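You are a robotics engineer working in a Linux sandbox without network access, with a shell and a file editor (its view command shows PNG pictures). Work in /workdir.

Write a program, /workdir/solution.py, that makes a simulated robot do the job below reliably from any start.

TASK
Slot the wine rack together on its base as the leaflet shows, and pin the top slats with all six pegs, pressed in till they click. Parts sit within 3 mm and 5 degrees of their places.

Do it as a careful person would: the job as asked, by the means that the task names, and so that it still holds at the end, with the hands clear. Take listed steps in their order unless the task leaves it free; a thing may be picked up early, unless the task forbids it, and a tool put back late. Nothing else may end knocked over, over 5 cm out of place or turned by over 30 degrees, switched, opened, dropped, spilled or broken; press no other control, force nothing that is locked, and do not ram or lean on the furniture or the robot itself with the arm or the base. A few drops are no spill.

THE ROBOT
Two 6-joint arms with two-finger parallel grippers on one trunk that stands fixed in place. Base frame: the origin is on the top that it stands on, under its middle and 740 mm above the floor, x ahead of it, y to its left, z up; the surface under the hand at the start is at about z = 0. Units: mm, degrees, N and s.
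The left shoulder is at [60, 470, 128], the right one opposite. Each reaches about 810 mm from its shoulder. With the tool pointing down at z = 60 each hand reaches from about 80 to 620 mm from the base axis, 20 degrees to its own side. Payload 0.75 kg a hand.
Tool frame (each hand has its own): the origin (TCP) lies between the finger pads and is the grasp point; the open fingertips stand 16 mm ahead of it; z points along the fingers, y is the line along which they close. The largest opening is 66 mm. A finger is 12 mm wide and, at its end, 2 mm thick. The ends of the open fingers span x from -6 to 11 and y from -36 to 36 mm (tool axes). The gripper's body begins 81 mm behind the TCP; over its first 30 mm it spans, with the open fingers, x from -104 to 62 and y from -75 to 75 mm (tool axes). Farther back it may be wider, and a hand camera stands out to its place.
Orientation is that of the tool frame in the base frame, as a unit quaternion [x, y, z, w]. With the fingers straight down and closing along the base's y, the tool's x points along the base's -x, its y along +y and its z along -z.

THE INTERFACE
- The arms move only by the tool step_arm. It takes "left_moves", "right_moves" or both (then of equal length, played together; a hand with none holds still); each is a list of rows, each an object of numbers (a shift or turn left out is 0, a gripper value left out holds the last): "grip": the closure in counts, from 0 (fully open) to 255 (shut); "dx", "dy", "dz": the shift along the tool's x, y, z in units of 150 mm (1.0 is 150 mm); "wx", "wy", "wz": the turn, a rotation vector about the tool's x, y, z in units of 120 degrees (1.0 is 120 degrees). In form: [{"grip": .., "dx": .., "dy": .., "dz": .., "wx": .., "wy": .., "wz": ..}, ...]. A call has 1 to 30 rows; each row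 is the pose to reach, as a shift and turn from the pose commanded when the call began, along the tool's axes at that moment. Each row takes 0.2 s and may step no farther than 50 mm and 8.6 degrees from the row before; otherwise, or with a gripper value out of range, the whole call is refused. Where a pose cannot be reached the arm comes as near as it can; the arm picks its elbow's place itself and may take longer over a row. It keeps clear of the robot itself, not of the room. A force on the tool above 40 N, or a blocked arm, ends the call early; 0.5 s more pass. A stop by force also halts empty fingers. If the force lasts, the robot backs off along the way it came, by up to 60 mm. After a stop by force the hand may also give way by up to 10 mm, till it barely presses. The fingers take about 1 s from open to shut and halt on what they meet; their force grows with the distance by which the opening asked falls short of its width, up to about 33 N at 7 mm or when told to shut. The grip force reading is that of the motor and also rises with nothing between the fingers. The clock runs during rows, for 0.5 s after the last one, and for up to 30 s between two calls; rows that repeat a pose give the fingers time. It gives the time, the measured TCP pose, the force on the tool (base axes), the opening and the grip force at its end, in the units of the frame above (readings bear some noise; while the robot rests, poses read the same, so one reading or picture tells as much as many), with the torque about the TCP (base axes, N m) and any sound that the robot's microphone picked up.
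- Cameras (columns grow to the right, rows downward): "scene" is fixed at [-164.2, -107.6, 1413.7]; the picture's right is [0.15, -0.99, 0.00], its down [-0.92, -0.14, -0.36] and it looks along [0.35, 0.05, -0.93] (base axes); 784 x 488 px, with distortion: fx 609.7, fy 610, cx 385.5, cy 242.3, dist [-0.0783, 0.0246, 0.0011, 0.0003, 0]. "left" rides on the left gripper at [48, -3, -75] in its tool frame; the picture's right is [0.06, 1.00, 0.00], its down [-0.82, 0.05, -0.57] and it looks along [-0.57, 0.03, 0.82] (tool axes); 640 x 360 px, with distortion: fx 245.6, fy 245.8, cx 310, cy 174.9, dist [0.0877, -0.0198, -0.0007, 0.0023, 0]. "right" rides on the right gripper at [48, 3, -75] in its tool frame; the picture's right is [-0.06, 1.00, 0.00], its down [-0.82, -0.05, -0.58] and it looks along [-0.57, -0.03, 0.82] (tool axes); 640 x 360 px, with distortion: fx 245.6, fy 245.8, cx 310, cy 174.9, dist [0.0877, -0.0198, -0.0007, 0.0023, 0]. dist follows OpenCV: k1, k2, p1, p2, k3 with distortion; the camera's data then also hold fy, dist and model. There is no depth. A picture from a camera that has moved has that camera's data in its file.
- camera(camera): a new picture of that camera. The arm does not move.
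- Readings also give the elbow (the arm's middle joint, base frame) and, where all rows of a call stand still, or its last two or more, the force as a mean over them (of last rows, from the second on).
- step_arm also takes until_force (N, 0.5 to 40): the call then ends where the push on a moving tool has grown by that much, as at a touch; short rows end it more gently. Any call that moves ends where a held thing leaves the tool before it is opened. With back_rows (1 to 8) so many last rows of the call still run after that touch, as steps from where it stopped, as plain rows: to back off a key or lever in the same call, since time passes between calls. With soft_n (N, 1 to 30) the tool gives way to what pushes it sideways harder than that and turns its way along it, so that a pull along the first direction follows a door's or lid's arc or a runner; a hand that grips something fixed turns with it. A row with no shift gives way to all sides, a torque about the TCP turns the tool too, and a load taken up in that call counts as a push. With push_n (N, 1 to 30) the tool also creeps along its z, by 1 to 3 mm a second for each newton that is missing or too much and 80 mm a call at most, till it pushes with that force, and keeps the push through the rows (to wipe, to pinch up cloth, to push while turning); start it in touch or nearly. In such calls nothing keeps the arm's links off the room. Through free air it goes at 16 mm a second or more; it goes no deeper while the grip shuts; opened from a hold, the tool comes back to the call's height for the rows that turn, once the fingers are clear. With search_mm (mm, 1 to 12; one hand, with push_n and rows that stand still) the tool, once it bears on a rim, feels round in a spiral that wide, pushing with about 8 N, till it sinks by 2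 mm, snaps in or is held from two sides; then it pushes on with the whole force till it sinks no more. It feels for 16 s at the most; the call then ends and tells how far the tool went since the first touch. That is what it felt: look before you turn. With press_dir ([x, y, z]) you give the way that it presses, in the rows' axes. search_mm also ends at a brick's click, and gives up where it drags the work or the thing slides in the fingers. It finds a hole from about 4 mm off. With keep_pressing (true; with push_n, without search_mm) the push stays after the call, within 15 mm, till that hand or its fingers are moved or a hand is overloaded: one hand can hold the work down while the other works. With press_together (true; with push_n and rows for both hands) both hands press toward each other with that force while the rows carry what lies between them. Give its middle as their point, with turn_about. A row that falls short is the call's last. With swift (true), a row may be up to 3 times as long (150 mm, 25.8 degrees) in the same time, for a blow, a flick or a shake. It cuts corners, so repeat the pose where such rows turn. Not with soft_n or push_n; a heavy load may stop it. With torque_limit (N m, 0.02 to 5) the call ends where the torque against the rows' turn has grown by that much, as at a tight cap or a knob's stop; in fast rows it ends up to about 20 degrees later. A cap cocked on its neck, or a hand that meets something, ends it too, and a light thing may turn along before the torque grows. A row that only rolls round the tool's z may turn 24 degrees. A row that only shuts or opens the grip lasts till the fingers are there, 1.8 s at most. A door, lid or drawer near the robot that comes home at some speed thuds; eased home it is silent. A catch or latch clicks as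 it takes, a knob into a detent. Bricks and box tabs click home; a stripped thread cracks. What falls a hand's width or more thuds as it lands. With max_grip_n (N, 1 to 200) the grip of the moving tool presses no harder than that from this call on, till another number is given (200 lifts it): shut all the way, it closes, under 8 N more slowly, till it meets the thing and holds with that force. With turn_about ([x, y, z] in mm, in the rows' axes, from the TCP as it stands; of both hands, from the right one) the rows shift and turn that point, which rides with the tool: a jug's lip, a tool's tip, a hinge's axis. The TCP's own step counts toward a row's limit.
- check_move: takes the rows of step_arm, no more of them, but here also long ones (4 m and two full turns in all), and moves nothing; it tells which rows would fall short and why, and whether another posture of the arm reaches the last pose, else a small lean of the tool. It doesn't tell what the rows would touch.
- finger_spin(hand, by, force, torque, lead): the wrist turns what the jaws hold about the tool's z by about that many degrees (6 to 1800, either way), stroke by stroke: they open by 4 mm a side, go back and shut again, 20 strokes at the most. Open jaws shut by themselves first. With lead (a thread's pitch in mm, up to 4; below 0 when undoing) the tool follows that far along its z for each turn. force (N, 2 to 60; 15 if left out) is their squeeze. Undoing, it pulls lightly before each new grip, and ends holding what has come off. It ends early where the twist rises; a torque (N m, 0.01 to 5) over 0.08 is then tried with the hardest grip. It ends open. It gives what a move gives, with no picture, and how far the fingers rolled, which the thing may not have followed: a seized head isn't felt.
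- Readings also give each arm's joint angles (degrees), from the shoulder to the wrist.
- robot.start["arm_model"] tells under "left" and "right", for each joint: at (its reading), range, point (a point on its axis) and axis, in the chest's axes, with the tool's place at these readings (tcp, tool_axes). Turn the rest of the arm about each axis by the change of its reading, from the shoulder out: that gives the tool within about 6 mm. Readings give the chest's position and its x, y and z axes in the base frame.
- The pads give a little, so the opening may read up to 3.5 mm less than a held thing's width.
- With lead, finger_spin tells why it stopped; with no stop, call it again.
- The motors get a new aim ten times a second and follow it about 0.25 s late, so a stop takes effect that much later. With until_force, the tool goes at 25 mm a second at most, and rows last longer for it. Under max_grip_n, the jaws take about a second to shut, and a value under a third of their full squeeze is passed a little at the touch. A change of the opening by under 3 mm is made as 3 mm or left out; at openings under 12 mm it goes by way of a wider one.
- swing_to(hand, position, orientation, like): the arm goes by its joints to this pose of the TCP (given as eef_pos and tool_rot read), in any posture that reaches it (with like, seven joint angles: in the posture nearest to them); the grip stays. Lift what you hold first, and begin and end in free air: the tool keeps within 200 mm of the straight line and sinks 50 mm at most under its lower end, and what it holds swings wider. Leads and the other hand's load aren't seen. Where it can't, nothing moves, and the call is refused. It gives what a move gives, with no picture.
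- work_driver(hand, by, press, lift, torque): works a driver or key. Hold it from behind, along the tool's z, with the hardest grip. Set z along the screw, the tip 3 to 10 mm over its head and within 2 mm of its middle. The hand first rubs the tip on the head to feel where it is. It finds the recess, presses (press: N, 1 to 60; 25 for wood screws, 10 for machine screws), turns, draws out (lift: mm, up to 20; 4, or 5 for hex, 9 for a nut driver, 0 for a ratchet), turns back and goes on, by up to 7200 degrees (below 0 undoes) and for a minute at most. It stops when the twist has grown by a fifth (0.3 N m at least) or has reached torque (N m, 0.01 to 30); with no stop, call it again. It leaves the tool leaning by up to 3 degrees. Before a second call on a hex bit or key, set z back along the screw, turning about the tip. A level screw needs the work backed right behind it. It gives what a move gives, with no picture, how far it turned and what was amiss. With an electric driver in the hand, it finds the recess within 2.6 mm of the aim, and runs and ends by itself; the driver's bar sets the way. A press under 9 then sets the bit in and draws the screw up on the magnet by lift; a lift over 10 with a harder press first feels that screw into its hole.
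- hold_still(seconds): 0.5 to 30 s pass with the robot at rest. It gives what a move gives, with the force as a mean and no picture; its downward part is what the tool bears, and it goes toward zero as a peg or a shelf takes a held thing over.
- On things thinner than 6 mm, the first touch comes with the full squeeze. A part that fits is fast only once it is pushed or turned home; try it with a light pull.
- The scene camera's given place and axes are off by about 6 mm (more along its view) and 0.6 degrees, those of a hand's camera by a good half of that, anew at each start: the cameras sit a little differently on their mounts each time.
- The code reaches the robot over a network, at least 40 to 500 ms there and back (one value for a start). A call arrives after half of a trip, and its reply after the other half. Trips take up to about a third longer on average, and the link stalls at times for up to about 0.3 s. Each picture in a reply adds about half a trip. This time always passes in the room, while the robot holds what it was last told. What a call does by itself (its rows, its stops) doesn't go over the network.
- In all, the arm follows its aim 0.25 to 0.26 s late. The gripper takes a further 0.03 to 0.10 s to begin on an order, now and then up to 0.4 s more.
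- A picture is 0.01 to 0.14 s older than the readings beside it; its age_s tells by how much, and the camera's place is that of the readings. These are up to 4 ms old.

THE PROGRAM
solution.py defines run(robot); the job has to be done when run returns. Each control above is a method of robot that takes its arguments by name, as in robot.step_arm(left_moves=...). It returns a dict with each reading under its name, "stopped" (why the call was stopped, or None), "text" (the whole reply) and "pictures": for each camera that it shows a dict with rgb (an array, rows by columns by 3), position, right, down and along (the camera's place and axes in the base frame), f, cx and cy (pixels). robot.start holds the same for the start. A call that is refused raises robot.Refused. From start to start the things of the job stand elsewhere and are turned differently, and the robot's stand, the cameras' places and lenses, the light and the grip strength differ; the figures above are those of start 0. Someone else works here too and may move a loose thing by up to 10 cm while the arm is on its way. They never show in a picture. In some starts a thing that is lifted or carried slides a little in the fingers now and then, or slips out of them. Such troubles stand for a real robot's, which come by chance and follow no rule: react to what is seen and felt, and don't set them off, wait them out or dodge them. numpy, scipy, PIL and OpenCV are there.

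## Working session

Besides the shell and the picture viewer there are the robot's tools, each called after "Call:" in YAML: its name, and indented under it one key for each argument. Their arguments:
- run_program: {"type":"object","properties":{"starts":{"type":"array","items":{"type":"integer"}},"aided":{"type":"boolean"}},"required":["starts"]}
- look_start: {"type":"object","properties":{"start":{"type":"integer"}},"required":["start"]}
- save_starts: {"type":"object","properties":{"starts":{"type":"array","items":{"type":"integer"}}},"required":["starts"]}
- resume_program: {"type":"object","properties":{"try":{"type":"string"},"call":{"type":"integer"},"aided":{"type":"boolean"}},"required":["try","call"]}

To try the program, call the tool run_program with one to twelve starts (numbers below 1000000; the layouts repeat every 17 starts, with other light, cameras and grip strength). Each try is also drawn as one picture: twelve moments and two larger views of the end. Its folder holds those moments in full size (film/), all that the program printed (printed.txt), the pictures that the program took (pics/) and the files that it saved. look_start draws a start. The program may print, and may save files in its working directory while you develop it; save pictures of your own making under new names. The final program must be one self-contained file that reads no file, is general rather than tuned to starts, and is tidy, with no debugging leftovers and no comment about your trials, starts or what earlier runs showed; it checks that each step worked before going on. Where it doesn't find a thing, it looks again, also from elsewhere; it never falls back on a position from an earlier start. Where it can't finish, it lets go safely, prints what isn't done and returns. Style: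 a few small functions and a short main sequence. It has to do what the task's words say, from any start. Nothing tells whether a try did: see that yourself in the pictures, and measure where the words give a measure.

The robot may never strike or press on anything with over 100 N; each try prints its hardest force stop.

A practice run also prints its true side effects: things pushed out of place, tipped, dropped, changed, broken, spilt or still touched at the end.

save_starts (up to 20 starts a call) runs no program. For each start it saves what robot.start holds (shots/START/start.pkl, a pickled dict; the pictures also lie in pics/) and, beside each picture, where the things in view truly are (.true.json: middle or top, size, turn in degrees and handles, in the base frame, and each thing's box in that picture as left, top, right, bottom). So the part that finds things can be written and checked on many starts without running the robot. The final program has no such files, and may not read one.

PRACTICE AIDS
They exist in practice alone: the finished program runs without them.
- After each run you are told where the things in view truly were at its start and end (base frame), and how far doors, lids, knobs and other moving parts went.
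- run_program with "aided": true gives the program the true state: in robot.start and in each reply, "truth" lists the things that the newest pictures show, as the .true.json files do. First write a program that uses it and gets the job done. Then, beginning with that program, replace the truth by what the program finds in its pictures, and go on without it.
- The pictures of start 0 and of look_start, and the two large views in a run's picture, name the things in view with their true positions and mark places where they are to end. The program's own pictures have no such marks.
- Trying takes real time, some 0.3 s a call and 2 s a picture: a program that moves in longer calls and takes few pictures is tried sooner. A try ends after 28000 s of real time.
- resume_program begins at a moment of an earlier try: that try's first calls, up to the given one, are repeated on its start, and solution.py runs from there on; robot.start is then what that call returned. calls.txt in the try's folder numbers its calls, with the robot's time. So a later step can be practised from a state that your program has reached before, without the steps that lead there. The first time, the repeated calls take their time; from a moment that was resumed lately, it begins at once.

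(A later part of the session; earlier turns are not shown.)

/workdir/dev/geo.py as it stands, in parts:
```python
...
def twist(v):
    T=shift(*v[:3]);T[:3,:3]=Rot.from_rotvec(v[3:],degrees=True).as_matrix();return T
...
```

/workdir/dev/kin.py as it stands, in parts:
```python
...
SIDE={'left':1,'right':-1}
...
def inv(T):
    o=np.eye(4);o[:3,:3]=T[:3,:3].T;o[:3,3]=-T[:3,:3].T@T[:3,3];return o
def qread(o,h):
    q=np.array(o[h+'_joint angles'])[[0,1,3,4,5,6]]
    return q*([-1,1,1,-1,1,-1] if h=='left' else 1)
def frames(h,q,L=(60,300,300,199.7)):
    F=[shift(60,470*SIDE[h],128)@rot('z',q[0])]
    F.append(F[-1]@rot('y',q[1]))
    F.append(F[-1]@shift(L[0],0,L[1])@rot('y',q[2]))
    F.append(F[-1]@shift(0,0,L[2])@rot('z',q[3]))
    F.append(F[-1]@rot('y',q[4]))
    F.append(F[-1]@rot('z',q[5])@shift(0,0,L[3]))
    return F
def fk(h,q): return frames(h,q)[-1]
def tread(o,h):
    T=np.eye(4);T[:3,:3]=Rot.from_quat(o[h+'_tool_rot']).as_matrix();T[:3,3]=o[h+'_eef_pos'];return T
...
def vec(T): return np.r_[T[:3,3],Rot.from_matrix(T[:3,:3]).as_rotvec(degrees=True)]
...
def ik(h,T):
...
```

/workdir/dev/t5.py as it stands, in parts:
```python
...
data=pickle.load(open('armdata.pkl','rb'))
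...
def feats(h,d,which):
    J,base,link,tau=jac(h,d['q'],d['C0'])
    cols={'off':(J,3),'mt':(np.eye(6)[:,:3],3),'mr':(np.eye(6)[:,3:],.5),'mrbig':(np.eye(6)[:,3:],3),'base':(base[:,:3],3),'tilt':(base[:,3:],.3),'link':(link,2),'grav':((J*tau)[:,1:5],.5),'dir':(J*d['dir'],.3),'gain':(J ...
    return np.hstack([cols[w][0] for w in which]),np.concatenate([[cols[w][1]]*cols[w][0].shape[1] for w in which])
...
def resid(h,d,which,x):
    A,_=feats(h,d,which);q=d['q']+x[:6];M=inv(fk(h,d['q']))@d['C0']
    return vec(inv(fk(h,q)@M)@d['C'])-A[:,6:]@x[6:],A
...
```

Call:
run_program:
  starts: [0,9]

```text
start 0: the program ran to its end; ended at 169 s after 105 calls; force stops 0; side effects: none; picture: runs/005_start0/film.png
truly, at the start (base frame, mm): wine rack base middle [357.0, 8.0, 18.0], turned -86.0 degrees; scalloped rail middle [87.0, 217.0, 28.0], turned -75.0 degrees; scalloped rail middle [368.0, 327.0, 28.0], turned -91.0 degrees; notched side board middle [322.0, -264.0, 38.0], turned -90.0 degrees; notched side board middle [276.0, -294.0, 38.0], turned -86.0 degrees; scalloped rail middle [280.0, 294.0, 28.0], turned -76.0 degrees; scalloped rail middle [513.0, 163.0, 28.0], turned -98.0 degrees; drilled side board middle [363.0, -217.0, 38.0], turned -95.0 degrees; drilled side board middle [405.0, -255.0, 38.0], turned -90.0 degrees; top slat middle [191.0, 18.0, 6.0], turned -90.0 degrees; top slat middle [441.0, 270.0, 6.0], turned -94.0 degrees; top slat middle [94.0, -207.0, 6.0], turned 88.0 degrees; oak peg middle [512.0, -119.0, 6.0], turned -18.0 degrees; oak peg middle [580.0, -183.0, 6.0], turned -70.0 degrees; oak peg middle [612.0, -237.0, 6.0], turned 11.0 degrees; oak peg middle [605.0, -115.0, 6.0], turned -37.0 degrees
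truly, at the end (base frame, mm): wine rack base middle [357.0, 8.0, 18.0], turned -86.0 degrees; scalloped rail middle [87.0, 217.0, 28.0], turned -75.0 degrees; scalloped rail middle [368.0, 327.0, 28.0], turned -91.0 degrees; notched side board middle [322.0, -264.0, 38.0], turned -90.0 degrees; notched side board middle [276.0, -294.0, 38.0], turned -86.0 degrees; scalloped rail middle [280.0, 294.0, 28.0], turned -76.0 degrees; scalloped rail middle [513.0, 163.0, 28.0], turned -98.0 degrees; drilled side board middle [363.0, -217.0, 38.0], turned -95.0 degrees; drilled side board middle [405.0, -255.0, 38.0], turned -90.0 degrees; top slat middle [191.0, 18.0, 6.0], turned -90.0 degrees; top slat middle [441.0, 270.0, 6.0], turned -94.0 degrees; top slat middle [94.0, -207.0, 6.0], turned 88.0 degrees; oak peg middle [512.0, -119.0, 6.0], turned -18.0 degrees; oak peg middle [580.0, -183.0, 6.0], turned -70.0 degrees; oak peg middle [612.0, -237.0, 6.0], turned 11.0 degrees; oak peg middle [605.0, -115.0, 6.0], turned -37.0 degrees

start 9: the program ran to its end; ended at 149 s after 105 calls; force stops 0; side effects: none; picture: runs/005_start9/film.png
truly, at the start (base frame, mm): wine rack base middle [360.0, 69.0, 18.0], turned -91.0 degrees; scalloped rail middle [149.0, 186.0, 28.0], turned -84.0 degrees; scalloped rail middle [267.0, 368.0, 28.0], turned -94.0 degrees; notched side board middle [130.0, -60.0, 38.0], turned -107.0 degrees; notched side board middle [221.0, -156.0, 38.0], turned -90.0 degrees; scalloped rail middle [349.0, 327.0, 28.0], turned -90.0 degrees; scalloped rail middle [516.0, 259.0, 28.0], turned -85.0 degrees; drilled side board middle [340.0, -147.0, 38.0], turned -99.0 degrees; drilled side board middle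 [409.0, -148.0, 38.0], turned -86.0 degrees; top slat middle [223.0, 84.0, 6.0], turned -93.0 degrees; top slat middle [420.0, 414.0, 6.0], turned -81.0 degrees; top slat middle [267.0, -313.0, 6.0], turned -174.0 degrees; oak peg middle [327.0, -398.0, 6.0], turned -11.0 degrees; oak peg middle [565.0, -99.0, 7.0], turned 167.0 degrees; oak peg middle [717.0, -79.0, 6.0], turned -105.0 degrees; oak peg middle [541.0, -144.0, 6.0], turned -123.0 degrees
truly, at the end (base frame, mm): wine rack base middle [360.0, 69.0, 18.0], turned -91.0 degrees; scalloped rail middle [149.0, 186.0, 28.0], turned -84.0 degrees; scalloped rail middle [267.0, 368.0, 28.0], turned -94.0 degrees; notched side board middle [130.0, -60.0, 38.0], turned -107.0 degrees; notched side board middle [221.0, -156.0, 38.0], turned -90.0 degrees; scalloped rail middle [349.0, 327.0, 28.0], turned -90.0 degrees; scalloped rail middle [516.0, 259.0, 28.0], turned -85.0 degrees; drilled side board middle [340.0, -147.0, 38.0], turned -99.0 degrees; drilled side board middle [409.0, -148.0, 38.0], turned -86.0 degrees; top slat middle [223.0, 84.0, 6.0], turned -93.0 degrees; top slat middle [420.0, 414.0, 6.0], turned -81.0 degrees; top slat middle [267.0, -313.0, 6.0], turned -174.0 degrees; oak peg middle [327.0, -398.0, 6.0], turned -11.0 degrees; oak peg middle [565.0, -99.0, 7.0], turned 167.0 degrees; oak peg middle [717.0, -79.0, 6.0], turned -105.0 degrees; oak peg middle [541.0, -144.0, 6.0], turned -123.0 degrees
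```

```bash
cd /workdir/dev; cat > t7.py <<'E'
from kin import *
import pickle,glob
np.set_printoptions(precision=2,suppress=True,linewidth=190,floatmode='fixed',sign=' ')
L=pickle.load(open(sorted(glob.glob('../runs/*_start9/log.pkl'))[-1],'rb'))
h='left';pq=None
for l in L[:68]:
    o=l['o'];q=min(ik(h,tread(o,h)),key=lambda q:np.abs(q-qread(o,h)).max());c=l['q'][h]
    print(l['kind'][:3],(c-pq).round(1) if pq is not None else '',q-c,o['stopped'] or '');pq=c
print(L[0]['o']['text'][-300:])
E
python3 t7.py
```

```text
swi  [-0.10  1.95 -0.29  0.08  0.55 -0.21] 
sti [ 0.00  0.00  0.00  0.00  0.00  0.00] [-0.07  1.89 -0.19  0.07  0.51 -0.18] 
go [ 0.90 -0.60  1.80 -1.90  1.60  2.90] [-0.19  1.83  0.02  0.19 -0.28 -0.19] 
go [-1.50  0.10 -4.70  0.40 -1.90 -2.30] [-0.04  1.69  0.66  0.09  0.38  0.04] 
go [ 1.50  0.70  0.50 -1.30 -1.60 -1.80] [-0.22  0.93  0.18  0.20  0.28  0.17] 
go [-0.50  2.00  0.20  1.40  3.30  1.20] [ 0.28 -0.02  0.24 -0.19 -0.25 -0.11] 
go [ 2.30 -4.40  1.70  3.60 -2.60  1.40] [-0.14  1.40  0.18  0.01  0.28 -0.36] 
go [-4.50 -0.70 -0.70 -2.60 -1.30 -2.20] [ 0.30  1.85  0.47  0.06  0.76  0.19] 
go [ 3.80  3.70  2.50 -0.10  2.70  2.60] [-0.34 -0.16  0.08  0.00 -0.35 -0.31] 
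go [-3.30  0.60 -3.70  2.70  0.60 -2.00] [ 0.10  0.22  0.69 -0.27  0.01 -0.01] 
sti [ 0.00  0.00  0.00  0.00  0.00  0.00] [ 0.09  0.30  0.49 -0.26  0.12 -0.01] 
sma [ 0.30  0.30 -0.30  0.30  0.30  0.30] [-0.21  0.15  0.70 -0.28 -0.02 -0.26] 
sma [ 0.30  0.30 -0.30  0.30  0.30  0.30] [-0.20  0.19  0.85 -0.12 -0.20 -0.24] 
sma [ 0.30  0.30 -0.30  0.30  0.30  0.30] [-0.18  0.29  0.65 -0.22 -0.08 -0.24] 
sma [ 0.30  0.30 -0.30  0.30  0.30  0.30] [-0.20  0.08  0.98 -0.11 -0.36 -0.45] 
sma [ 0.30  0.30 -0.30  0.30  0.30  0.30] [-0.12  0.09  0.85 -0.09 -0.19 -0.42] 
sma [ 0.30  0.30 -0.30  0.30  0.30  0.30] [-0.17  0.13  0.85 -0.09 -0.18 -0.05] 
sma [ 0.30  0.30 -0.30  0.30  0.30  0.30] [-0.27  0.08  0.96 -0.05 -0.19 -0.20] 
sma [ 0.30  0.30 -0.30  0.30  0.30  0.30] [-0.19  0.03  1.06 -0.21 -0.38 -0.14] 
sma [-0.30 -0.30  0.30 -0.30 -0.30 -0.30] [ 0.06  0.36  0.66  0.10 -0.02  0.11] 
sma [-0.30 -0.30  0.30 -0.30 -0.30 -0.30] [ 0.22  0.75  0.23  0.19  0.26  0.31] 
sma [-0.30 -0.30  0.30 -0.30 -0.30 -0.30] [ 0.06  0.96  0.11  0.40  0.22  0.15] 
sma [-0.30 -0.30  0.30 -0.30 -0.30 -0.30] [ 0.31  1.28 -0.25  0.07  0.58  0.51] 
sma [-0.30 -0.30  0.30 -0.30 -0.30 -0.30] [ 0.19  1.63 -0.14  0.21  0.38  0.40] 
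sma [-0.30 -0.30  0.30 -0.30 -0.30 -0.30] [ 0.10  1.89 -0.26  0.34  0.47  0.33] 
sma [-0.30 -0.30  0.30 -0.30 -0.30 -0.30] [ 0.04  1.77  0.01  0.41  0.17 -0.20] 
sma [-0.30 -0.30  0.30 -0.30 -0.30 -0.30] [ 0.06  1.64  0.12  0.27  0.08 -0.05] 
sti [ 0.00  0.00  0.00  0.00  0.00  0.00] [ 0.05  1.56  0.20  0.16  0.04 -0.04] 
slo [ 0.10 -2.20  4.70  0.20 -1.40  0.80] [-0.08  1.79 -0.16 -0.06  0.24 -0.07] 
slo [-0.30  0.80 -3.80 -4.20  3.30 -1.50] [-0.08  0.89  1.11  0.13 -0.32 -0.08] 
slo [ 2.40  2.10  3.80  3.00 -0.80  1.60] [-0.05  0.07 -0.14 -0.03  0.34 -0.11] 
slo [-1.10 -4.90 -2.20  0.60 -1.50 -0.10] [ 0.09  1.70  0.66 -0.15  0.36 -0.17] 
slo [ 2.00  5.50 -2.00 -1.70  0.30  0.50] [-0.24  0.13  0.73  0.19 -0.05 -0.10] 
slo [ 0.60 -0.60  3.20 -0.90 -3.40  0.40] [-0.05  0.84 -0.34  0.31  0.52  0.02] 
swi [ -1.90  -1.30  -7.60  -5.90 -16.10   6.00] [ 0.12  1.85  0.68  0.13  0.46 -0.19] 
sti [ 0.00  0.00  0.00  0.00  0.00  0.00] [ 0.08  1.82  0.52  0.18  0.42 -0.09] 
go [-1.90 -0.50 -1.10 -0.90  2.70  2.40] [ 0.12  1.66  1.31  0.37 -0.29 -0.24] 
go [-0.40 -0.10 -1.40  3.40 -5.20 -1.40] [ 0.15  1.69  0.97  0.01  0.42  0.05] 
go [ 3.00  2.50  3.70 -1.40 -0.10 -1.00] [-0.12  0.13 -0.08  0.08  0.07  0.16] 
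go [-3.70 -3.10  0.10 -1.20  2.20  0.60] [ 0.24  1.99 -0.11  0.07  0.08  0.01] 
go [ 5.20 -1.20 -1.30 -1.60  0.20 -1.80] [ 0.04  1.77  1.20 -0.09 -0.12  0.71] 
go [-4.90  0.20 -2.90  0.80 -0.50 -0.90] [ 0.28  1.62  0.82 -0.09  0.17  0.16] 
go [ 0.50  1.70  5.40 -0.40 -1.40  4.10] [ 0.04  0.02  0.02 -0.08  0.41 -0.29] 
go [ 3.30  0.30  0.30 -1.20  3.50 -2.10] [-0.26  0.01  0.10  0.27 -0.15 -0.04] 
sti [ 0.00  0.00  0.00  0.00  0.00  0.00] [-0.11  0.07  0.18  0.13 -0.07  0.06] 
sma [ 0.30  0.30 -0.30  0.30  0.30  0.30] [ 0.06 -0.16  0.59 -0.21 -0.28  0.19] 
sma [ 0.30  0.30 -0.30  0.30  0.30  0.30] [-0.23  0.01  0.79 -0.03 -0.34 -0.20] 
sma [ 0.30  0.30 -0.30  0.30  0.30  0.30] [-0.02  0.07  0.98 -0.11 -0.09 -0.09] 
sma [ 0.30  0.30 -0.30  0.30  0.30  0.30] [-0.08  0.18  0.88 -0.39 -0.05  0.02] 
sma [ 0.30  0.30 -0.30  0.30  0.30  0.30] [-0.30  0.11  0.86  0.23 -0.00 -0.22] 
sma [ 0.30  0.30 -0.30  0.30  0.30  0.30] [-0.15  0.22  0.83 -0.03  0.10 -0.01] 
sma [ 0.30  0.30 -0.30  0.30  0.30  0.30] [-0.09  0.21  0.88 -0.12 -0.11 -0.07] 
sma [ 0.30  0.30 -0.30  0.30  0.30  0.30] [-0.09  0.28  0.82 -0.10 -0.05 -0.26] 
sma [-0.30 -0.30  0.30 -0.30 -0.30 -0.30] [ 0.28  0.69  0.33 -0.08  0.30  0.20] 
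sma [-0.30 -0.30  0.30 -0.30 -0.30 -0.30] [ 0.05  0.96  0.12  0.26  0.27 -0.06] 
sma [-0.30 -0.30  0.30 -0.30 -0.30 -0.30] [ 0.04  1.21 -0.14  0.60  0.52 -0.09] 
sma [-0.30 -0.30  0.30 -0.30 -0.30 -0.30] [ 0.22  1.52 -0.12  0.03  0.41  0.33] 
sma [-0.30 -0.30  0.30 -0.30 -0.30 -0.30] [ 0.19  1.86 -0.28  0.20  0.53  0.37] 
sma [-0.30 -0.30  0.30 -0.30 -0.30 -0.30] [-0.04  1.76  0.26  0.11  0.01 -0.10] 
sma [-0.30 -0.30  0.30 -0.30 -0.30 -0.30] [ 0.18  1.83  0.07  0.08  0.22  0.28] 
sma [-0.30 -0.30  0.30 -0.30 -0.30 -0.30] [ 0.26  1.75  0.32  0.05 -0.02  0.43] 
sti [ 0.00  0.00  0.00  0.00  0.00  0.00] [ 0.23  1.66  0.47  0.03 -0.11  0.47] 
slo [-2.00 -1.40 -1.80  0.50 -0.80 -2.80] [ 0.08  1.97  0.80  0.17  0.08  0.08] 
slo [ 2.70  3.30 -3.00 -0.70 -1.00  3.90] [-0.32  0.34  0.53  0.43  0.42 -0.59] 
slo [-2.00 -1.90  0.90  1.90  2.30 -1.40] [ 0.01  1.79  0.09  0.32 -0.15 -0.19] 
slo [-1.80  1.40  0.20  1.90 -4.50  2.60] [ 0.03  0.44  0.14  0.24  0.57 -0.28] 
slo [-1.20 -2.70 -1.10  0.90  4.00 -0.30] [ 0.07  1.87  0.97  0.13 -0.16 -0.33] 
slo [ 1.80  3.30  4.60 -0.00 -2.00 -2.90] [-0.17  0.17  0.07  0.09  0.05  0.26] 
]
right_force: [0.1, 1.3, 1.3]
right_torque: [-0.09, 0.04, 0.01]
right_width: 66.1
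right_finger_force: 0.2
right_joint angles: [44.7, -1.7, 0.0, 98.0, 0.8, 74.2, -5.2]
right_elbow: [96.2, -434.1, 429.9]
chest position: [0.1, 0.1, 127.9]
chest axes: [[1.0, 0.0, 0.0], [0.0, 1.0, 0.0], [0.0, 0.0, 1.0]]
```

```bash
cd /workdir/dev; cat > t8.py <<'E'
from kin import *
import pickle,glob
np.set_printoptions(precision=2,suppress=True,linewidth=190,floatmode='fixed',sign=' ')
L=pickle.load(open(sorted(glob.glob('../runs/*_start9/log.pkl'))[-1],'rb'))
h='left';pq=None
for l in L[9:29]:
    o=l['o'];c=l['q'][h]
    print(l['kind'][:3],qread(o,h)-c,vec(inv(fk(h,qread(o,h)))@tread(o,h)),o[h+'_eef_pos'],o['chest position'])
for st in (0,9):
  L=pickle.load(open(sorted(glob.glob(f'../runs/*_start{st}/log.pkl'))[-1],'rb'))
  for h in SIDE:
    print(h,np.std([vec(inv(fk(h,qread(l['o'],h)))@tread(l['o'],h)) for l in L],0))
    for a in range(3):
        Ls=L[34*a:34*a+34];e=np.array([qread(l['o'],h)-l['q'][h] for l in Ls])
        print('  ',Ls[0]['q'][h].round(0),'up',e[16:19].mean(0),'dn',e[24:27].mean(0),e[16:19].std(0).mean().round(2))
E
python3 t8.py
cat > t6.py <<'E'
exec(open('t5.py').read().split('for which in')[0])
which=['off','mt','mr','base','tilt']
import copy
data0=data
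for mode in ('cam','tool','joint','mix'):
  out=[];data=copy.deepcopy(data0)
  for key in data:
    h=key[1];D=[d for d in data[key] if np.trace(np.linalg.inv(d['H']+1e-6*np.eye(6))[:3,:3])<1.]
    M=twist(np.mean([vec(inv(d['tool'])@d['C0']) for d in data[key]],0))
    for d in D:
        if mode=='tool': d['C0']=d['tool']@M
        if mode=='joint': d['C0']=fk(h,d['q'])@M
        if mode=='mix': A=fk(h,d['q'])@M;d['C0']=A@twist((vec(inv(A)@d['C0'])+vec(inv(A)@d['tool']@M))/3)
    sd=feats(h,D[0],which)[1];x=np.zeros(len(sd))
    for it in range(6):
        H=np.diag(1/sd**2);b=-x/sd**2
        if it==3: D=[d for d in D if np.abs(resid(h,d,which,x)[0][:3]).max()<3.5]
        for d in D:
            r,A=resid(h,d,which,x);W=np.linalg.inv(np.linalg.inv(d['H'])+np.diag([.3,.3,.3,.08,.08,.08])**2)
            H+=A.T@W@A;b+=A.T@W@r
        x=x+np.linalg.solve(H,b)
    out+=[resid(h,d,which,x)[0] for d in D]
  print(mode,np.std(out,0).round(3).tolist())
E
python3 t6.py
```

```text
go [ 0.09  0.42  0.52 -0.24  0.17  0.04] [ 0.25 -0.07 -0.54  0.01 -0.20 -0.06] [333.1, 193.9, 198.1] [0.1, 0.1, 127.9]
sti [ 0.09  0.42  0.32 -0.24  0.17  0.04] [ 0.64 -0.19  0.05  0.03 -0.00 -0.05] [333.4, 193.5, 198.6] [0.1, 0.1, 127.9]
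sma [-0.21  0.22  0.62 -0.24 -0.03 -0.16] [ 0.42 -0.19 -0.03  0.04  0.02 -0.11] [334.1, 194.2, 198.0] [0.1, 0.1, 127.9]
sma [-0.21  0.22  0.72 -0.24 -0.13 -0.16] [ 0.41  0.37  0.43 -0.11  0.04 -0.05] [337.1, 196.3, 196.6] [0.1, 0.1, 127.9]
sma [-0.21  0.32  0.62 -0.14 -0.13 -0.26] [ 0.28 -0.10 -0.02  0.08  0.04 -0.03] [339.9, 197.6, 196.5] [0.1, 0.1, 127.9]
sma [-0.21  0.22  0.82 -0.14 -0.23 -0.26] [ 0.34  0.09 -0.17 -0.04 -0.11 -0.18] [342.1, 200.0, 195.8] [0.1, 0.1, 127.9]
sma [-0.11  0.22  0.72 -0.14 -0.13 -0.36] [ 0.42 -0.00 -0.21 -0.05 -0.06 -0.02] [345.0, 202.3, 195.9] [0.1, 0.1, 127.9]
sma [-0.21  0.22  0.72 -0.14 -0.13  0.04] [ 0.48  0.34  0.07 -0.05 -0.01 -0.11] [347.3, 203.9, 195.2] [0.1, 0.1, 127.9]
sma [-0.21  0.22  0.82 -0.14 -0.13 -0.06] [ 0.40 -0.17 -0.26 -0.09 -0.06 -0.05] [349.1, 205.7, 194.5] [0.1, 0.1, 127.9]
sma [-0.21  0.12  0.92 -0.14 -0.23 -0.06] [ 0.11 -0.13  0.11  0.05 -0.11 -0.11] [351.7, 207.5, 193.9] [0.1, 0.1, 127.9]
sma [ 0.09  0.52  0.52  0.06  0.07  0.24] [ 0.37 -0.16 -0.37 -0.04 -0.10 -0.09] [351.6, 207.1, 194.2] [0.1, 0.1, 127.9]
sma [ 0.19  0.82  0.22  0.26  0.27  0.34] [ 0.02 -0.03 -0.39  0.06 -0.07 -0.08] [351.0, 205.4, 194.3] [0.1, 0.1, 127.9]
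sma [ 0.09  1.12 -0.08  0.36  0.37  0.24] [ 0.36 -0.13 -0.19 -0.05 -0.13 -0.04] [348.9, 202.6, 194.1] [0.1, 0.1, 127.9]
sma [ 0.29  1.42 -0.38  0.06  0.67  0.54] [ 0.34  0.11 -0.27 -0.03 -0.09 -0.04] [347.2, 200.8, 194.1] [0.1, 0.1, 127.9]
sma [ 0.19  1.72 -0.28  0.16  0.37  0.44] [ 0.69  0.03  0.06 -0.04  0.05 -0.02] [344.9, 198.2, 191.7] [0.1, 0.1, 127.9]
sma [ 0.09  2.02 -0.38  0.36  0.47  0.34] [ 0.55 -0.09 -0.28  0.02 -0.01 -0.01] [342.6, 195.9, 191.0] [0.1, 0.1, 127.9]
sma [ 0.09  1.92 -0.18  0.36  0.27 -0.06] [ 0.52 -0.26 -0.07 -0.04 -0.06 -0.08] [339.8, 194.1, 190.9] [0.1, 0.1, 127.9]
sma [-0.01  1.72  0.02  0.26  0.17 -0.06] [ 0.21  0.47 -0.06 -0.02 -0.07 -0.05] [336.8, 192.3, 191.7] [0.1, 0.1, 127.9]
sti [-0.01  1.72  0.02  0.16  0.17 -0.06] [ 0.45  0.35 -0.21 -0.02 -0.12 -0.04] [336.3, 192.2, 191.8] [0.1, 0.1, 127.9]
slo [-0.08  1.89 -0.27 -0.07  0.32 -0.02] [ 0.24 -0.00 -0.17 -0.01 -0.08 -0.05] [324.7, 203.6, 180.9] [0.1, 0.1, 127.9]
left [ 0.21  0.28  0.31  0.05  0.06  0.06]
   [-45.00  -2.00  98.00  -1.00  74.00   6.00] up [-0.11  0.05  0.86 -0.24 -0.13 -0.26] dn [ 0.06  2.02 -0.21  0.20  0.37  0.17] 0.09
   [-44.00  -1.00  92.00  -8.00  55.00  13.00] up [-0.08  0.24  0.84 -0.04 -0.16  0.03] dn [ 0.12  2.24 -0.13  0.26  0.20  0.17] 0.07
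   [-36.00 -21.00 127.00   0.00  75.00 -36.00] up [-0.21 -0.04  0.85 -0.27 -0.30  0.05] dn [ 0.03  1.39 -0.12  0.16  0.24  0.19] 0.1
right [ 0.23  0.28  0.27  0.06  0.07  0.06]
   [45.00 -2.00 98.00  1.00 74.00 -6.00] up [-0.19  0.04  0.84 -0.17 -0.21 -0.29] dn [ 0.11  2.10 -0.40  0.19  0.52  0.08] 0.09
   [ 44.00  -1.00  92.00   8.00  55.00 -13.00] up [-0.15  0.04  1.00 -0.22 -0.24 -0.15] dn [ 0.09  1.98 -0.23  0.18  0.63 -0.02] 0.16
   [ 36.00 -21.00 127.00  -0.00  75.00  36.00] up [ 0.19 -0.02  0.70 -0.19 -0.35 -0.01] dn [ 0.13  1.58 -0.37  0.11  0.35  0.23] 0.08
left [ 0.26  0.27  0.27  0.06  0.06  0.06]
   [-45.00  -2.00  98.00  -1.00  74.00   6.00] up [-0.21  0.18  0.82 -0.14 -0.16 -0.03] dn [ 0.06  1.88 -0.18  0.33  0.31  0.07] 0.04
   [-44.00  -1.00  92.00  -8.00  55.00  13.00] up [-0.11  0.34  0.70 -0.07  0.04 -0.10] dn [ 0.12  1.91  0.04  0.16  0.17  0.17] 0.08
   [-36.00 -21.00 127.00   0.00  75.00 -36.00] up [-0.17 -0.01  0.81 -0.20 -0.20 -0.31] dn [ 0.13  1.36 -0.32  0.06  0.40  0.29] 0.12
right [ 0.24  0.28  0.32  0.06  0.06  0.06]
   [45.00 -2.00 98.00  1.00 74.00 -6.00] up [-0.13  0.17  0.87 -0.17 -0.11 -0.29] dn [ 0.07  1.94 -0.36  0.19  0.45  0.05] 0.12
   [ 44.00  -1.00  92.00   8.00  55.00 -13.00] up [-0.08  0.31  0.77 -0.25  0.10  0.08] dn [ 0.19  2.01 -0.07 -0.05  0.26  0.05] 0.07
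   [ 36.00 -21.00 127.00  -0.00  75.00  36.00] up [-0.14  0.01  0.83 -0.02 -0.18 -0.21] dn [ 0.13  1.48 -0.17  0.31 -0.01  0.13] 0.08
cam [0.267, 0.413, 0.327, 0.063, 0.056, 0.036]
tool [0.295, 0.446, 0.322, 0.077, 0.071, 0.058]
joint [0.314, 0.452, 0.355, 0.075, 0.062, 0.048]
mix [0.275, 0.425, 0.32, 0.066, 0.058, 0.04]
```

```bash
cd /workdir/dev; cat >> kin.py <<'E'
def jacobian(h,q,p=None):
    F=frames(h,q);p=F[5][:3,3] if p is None else p
    ax=np.array([f[:3,k] for f,k in zip(F,(2,1,1,2,1,2))]);o=np.array([f[:3,3] for f in F])
    return np.r_[np.cross(ax,p-o).T,ax.T]
E
cat > t9.py <<'E'
from kin import *
import pickle,glob
np.set_printoptions(precision=2,suppress=True,linewidth=190,floatmode='fixed',sign=' ')
for st in (0,9):
  L=pickle.load(open(sorted(glob.glob(f'../runs/005_start{st}/log.pkl'))[-1],'rb'))
  for h in SIDE:
    tau=[];e=[];Q=[]
    for l in L:
        o=l['o'];q=qread(o,h);J=jacobian(h,q)
        tau.append(J.T@np.r_[np.array(o.get(h+'_mean force',o[h+'_force']))/1000,o[h+'_torque']]);e.append(q-l['q'][h]);Q.append(q)
    tau,e=np.array(tau),np.array(e)
    out=[]
    for j in range(6):
        A=np.c_[e[:,j],np.repeat(np.eye(3),34,0)];x=np.linalg.lstsq(A,tau[:,j],rcond=None)[0]
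        out.append('k%.2f z%s r%.2f'%(x[0],-x[1:]/x[0] if j in(1,2,4) else '',np.std(A@x-tau[:,j])))
    print(st,h,out)
E
python3 t9.py
```

```text
0 left ['k0.44 z r0.22', 'k0.09 z[-1.05 -1.91 -0.37] r0.53', 'k2.74 z[ 0.16  0.24  0.30] r0.67', 'k0.19 z r0.12', 'k-0.81 z[ 0.23  0.24 -0.16] r0.69', 'k0.04 z r0.02']
0 right ['k0.26 z r0.16', 'k-0.08 z[ 2.32  4.10  0.49] r0.46', 'k2.64 z[ 0.11  0.31  0.18] r0.62', 'k0.22 z r0.10', 'k-0.65 z[ 0.20  0.48 -0.13] r0.72', 'k0.04 z r0.03']
9 left ['k0.33 z r0.17', 'k0.13 z[-0.07 -0.24 -0.45] r0.56', 'k2.71 z[ 0.22  0.31  0.24] r0.62', 'k0.16 z r0.09', 'k-0.87 z[ 0.14  0.19 -0.03] r0.66', 'k0.03 z r0.02']
9 right ['k0.23 z r0.21', 'k-0.13 z[ 1.32  3.76  0.88] r0.46', 'k2.75 z[ 0.17  0.20  0.19] r0.63', 'k0.27 z r0.12', 'k-0.82 z[ 0.22  0.46 -0.05] r0.77', 'k0.03 z r0.02']
```

```bash
cd /workdir; ls -la . dev runs; wc -l dev/*.py
```

```text
.:
total 40
drwxr-xr-x  8 agent agent 4096 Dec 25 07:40 .
drwxr-xr-x 22 root  root  4096 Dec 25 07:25 ..
drwxr-xr-x  3 agent agent 4096 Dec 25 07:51 dev
drwxr-xr-x  2 agent agent 4096 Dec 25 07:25 pics
drwxr-xr-x 12 agent agent 4096 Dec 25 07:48 runs
drwxr-xr-x 19 agent agent 4096 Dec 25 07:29 shots
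-rw-r--r--  1 agent agent 1570 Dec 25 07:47 solution.py
drwxr-xr-x  3 agent agent 4096 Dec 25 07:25 start0
drwxr-xr-x  2 agent agent 4096 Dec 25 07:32 v

dev:
total 348
drwxr-xr-x 3 agent agent   4096 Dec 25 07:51 .
drwxr-xr-x 8 agent agent   4096 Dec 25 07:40 ..
drwxr-xr-x 2 agent agent   4096 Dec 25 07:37 __pycache__
-rw-r--r-- 1 agent agent 179206 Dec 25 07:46 armdata.pkl
-rw-r--r-- 1 agent agent  44104 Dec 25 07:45 ba.pkl
-rw-r--r-- 1 agent agent   2685 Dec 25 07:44 ba.py
-rw-r--r-- 1 agent agent  42089 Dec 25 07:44 cams.pkl
-rw-r--r-- 1 agent agent    724 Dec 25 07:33 crop.py
-rw-r--r-- 1 agent agent   9875 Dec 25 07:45 geo.py
-rw-r--r-- 1 agent agent   2294 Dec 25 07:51 kin.py
-rw-r--r-- 1 agent agent    670 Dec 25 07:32 mont.py
-rw-r--r-- 1 agent agent    683 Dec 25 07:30 sheet.py
-rw-r--r-- 1 agent agent    837 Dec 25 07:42 t1.py
-rw-r--r-- 1 agent agent   1046 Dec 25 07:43 t2.py
-rw-r--r-- 1 agent agent   1356 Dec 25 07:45 t3.py
-rw-r--r-- 1 agent agent    542 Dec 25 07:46 t4.py
-rw-r--r-- 1 agent agent   2763 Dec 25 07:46 t5.py
-rw-r--r-- 1 agent agent   1076 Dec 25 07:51 t6.py
-rw-r--r-- 1 agent agent    451 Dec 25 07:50 t7.py
-rw-r--r-- 1 agent agent    794 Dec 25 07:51 t8.py
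-rw-r--r-- 1 agent agent    743 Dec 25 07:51 t9.py
-rw-r--r-- 1 agent agent    500 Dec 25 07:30 truth.py

runs:
total 48
drwxr-xr-x 12 agent agent 4096 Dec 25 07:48 .
drwxr-xr-x  8 agent agent 4096 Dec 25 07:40 ..
drwxr-xr-x  3 agent agent 4096 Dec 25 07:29 002_start1
drwxr-xr-x  4 agent agent 4096 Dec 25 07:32 003_start0
drwxr-xr-x  4 agent agent 4096 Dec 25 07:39 004_start0
drwxr-xr-x  4 agent agent 4096 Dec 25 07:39 004_start1
drwxr-xr-x  4 agent agent 4096 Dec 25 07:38 004_start11
drwxr-xr-x  4 agent agent 4096 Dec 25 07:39 004_start15
drwxr-xr-x  4 agent agent 4096 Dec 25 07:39 004_start6
drwxr-xr-x  4 agent agent 4096 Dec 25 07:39 004_start9
drwxr-xr-x  4 agent agent 4096 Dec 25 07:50 005_start0
drwxr-xr-x  4 agent agent 4096 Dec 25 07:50 005_start9
   46 dev/ba.py
   19 dev/crop.py
  173 dev/geo.py
   48 dev/kin.py
   13 dev/mont.py
   13 dev/sheet.py
   17 dev/t1.py
   20 dev/t2.py
   25 dev/t3.py
   11 dev/t4.py
   40 dev/t5.py
   23 dev/t6.py
    9 dev/t7.py
   15 dev/t8.py
   16 dev/t9.py
   10 dev/truth.py
  498 total
```

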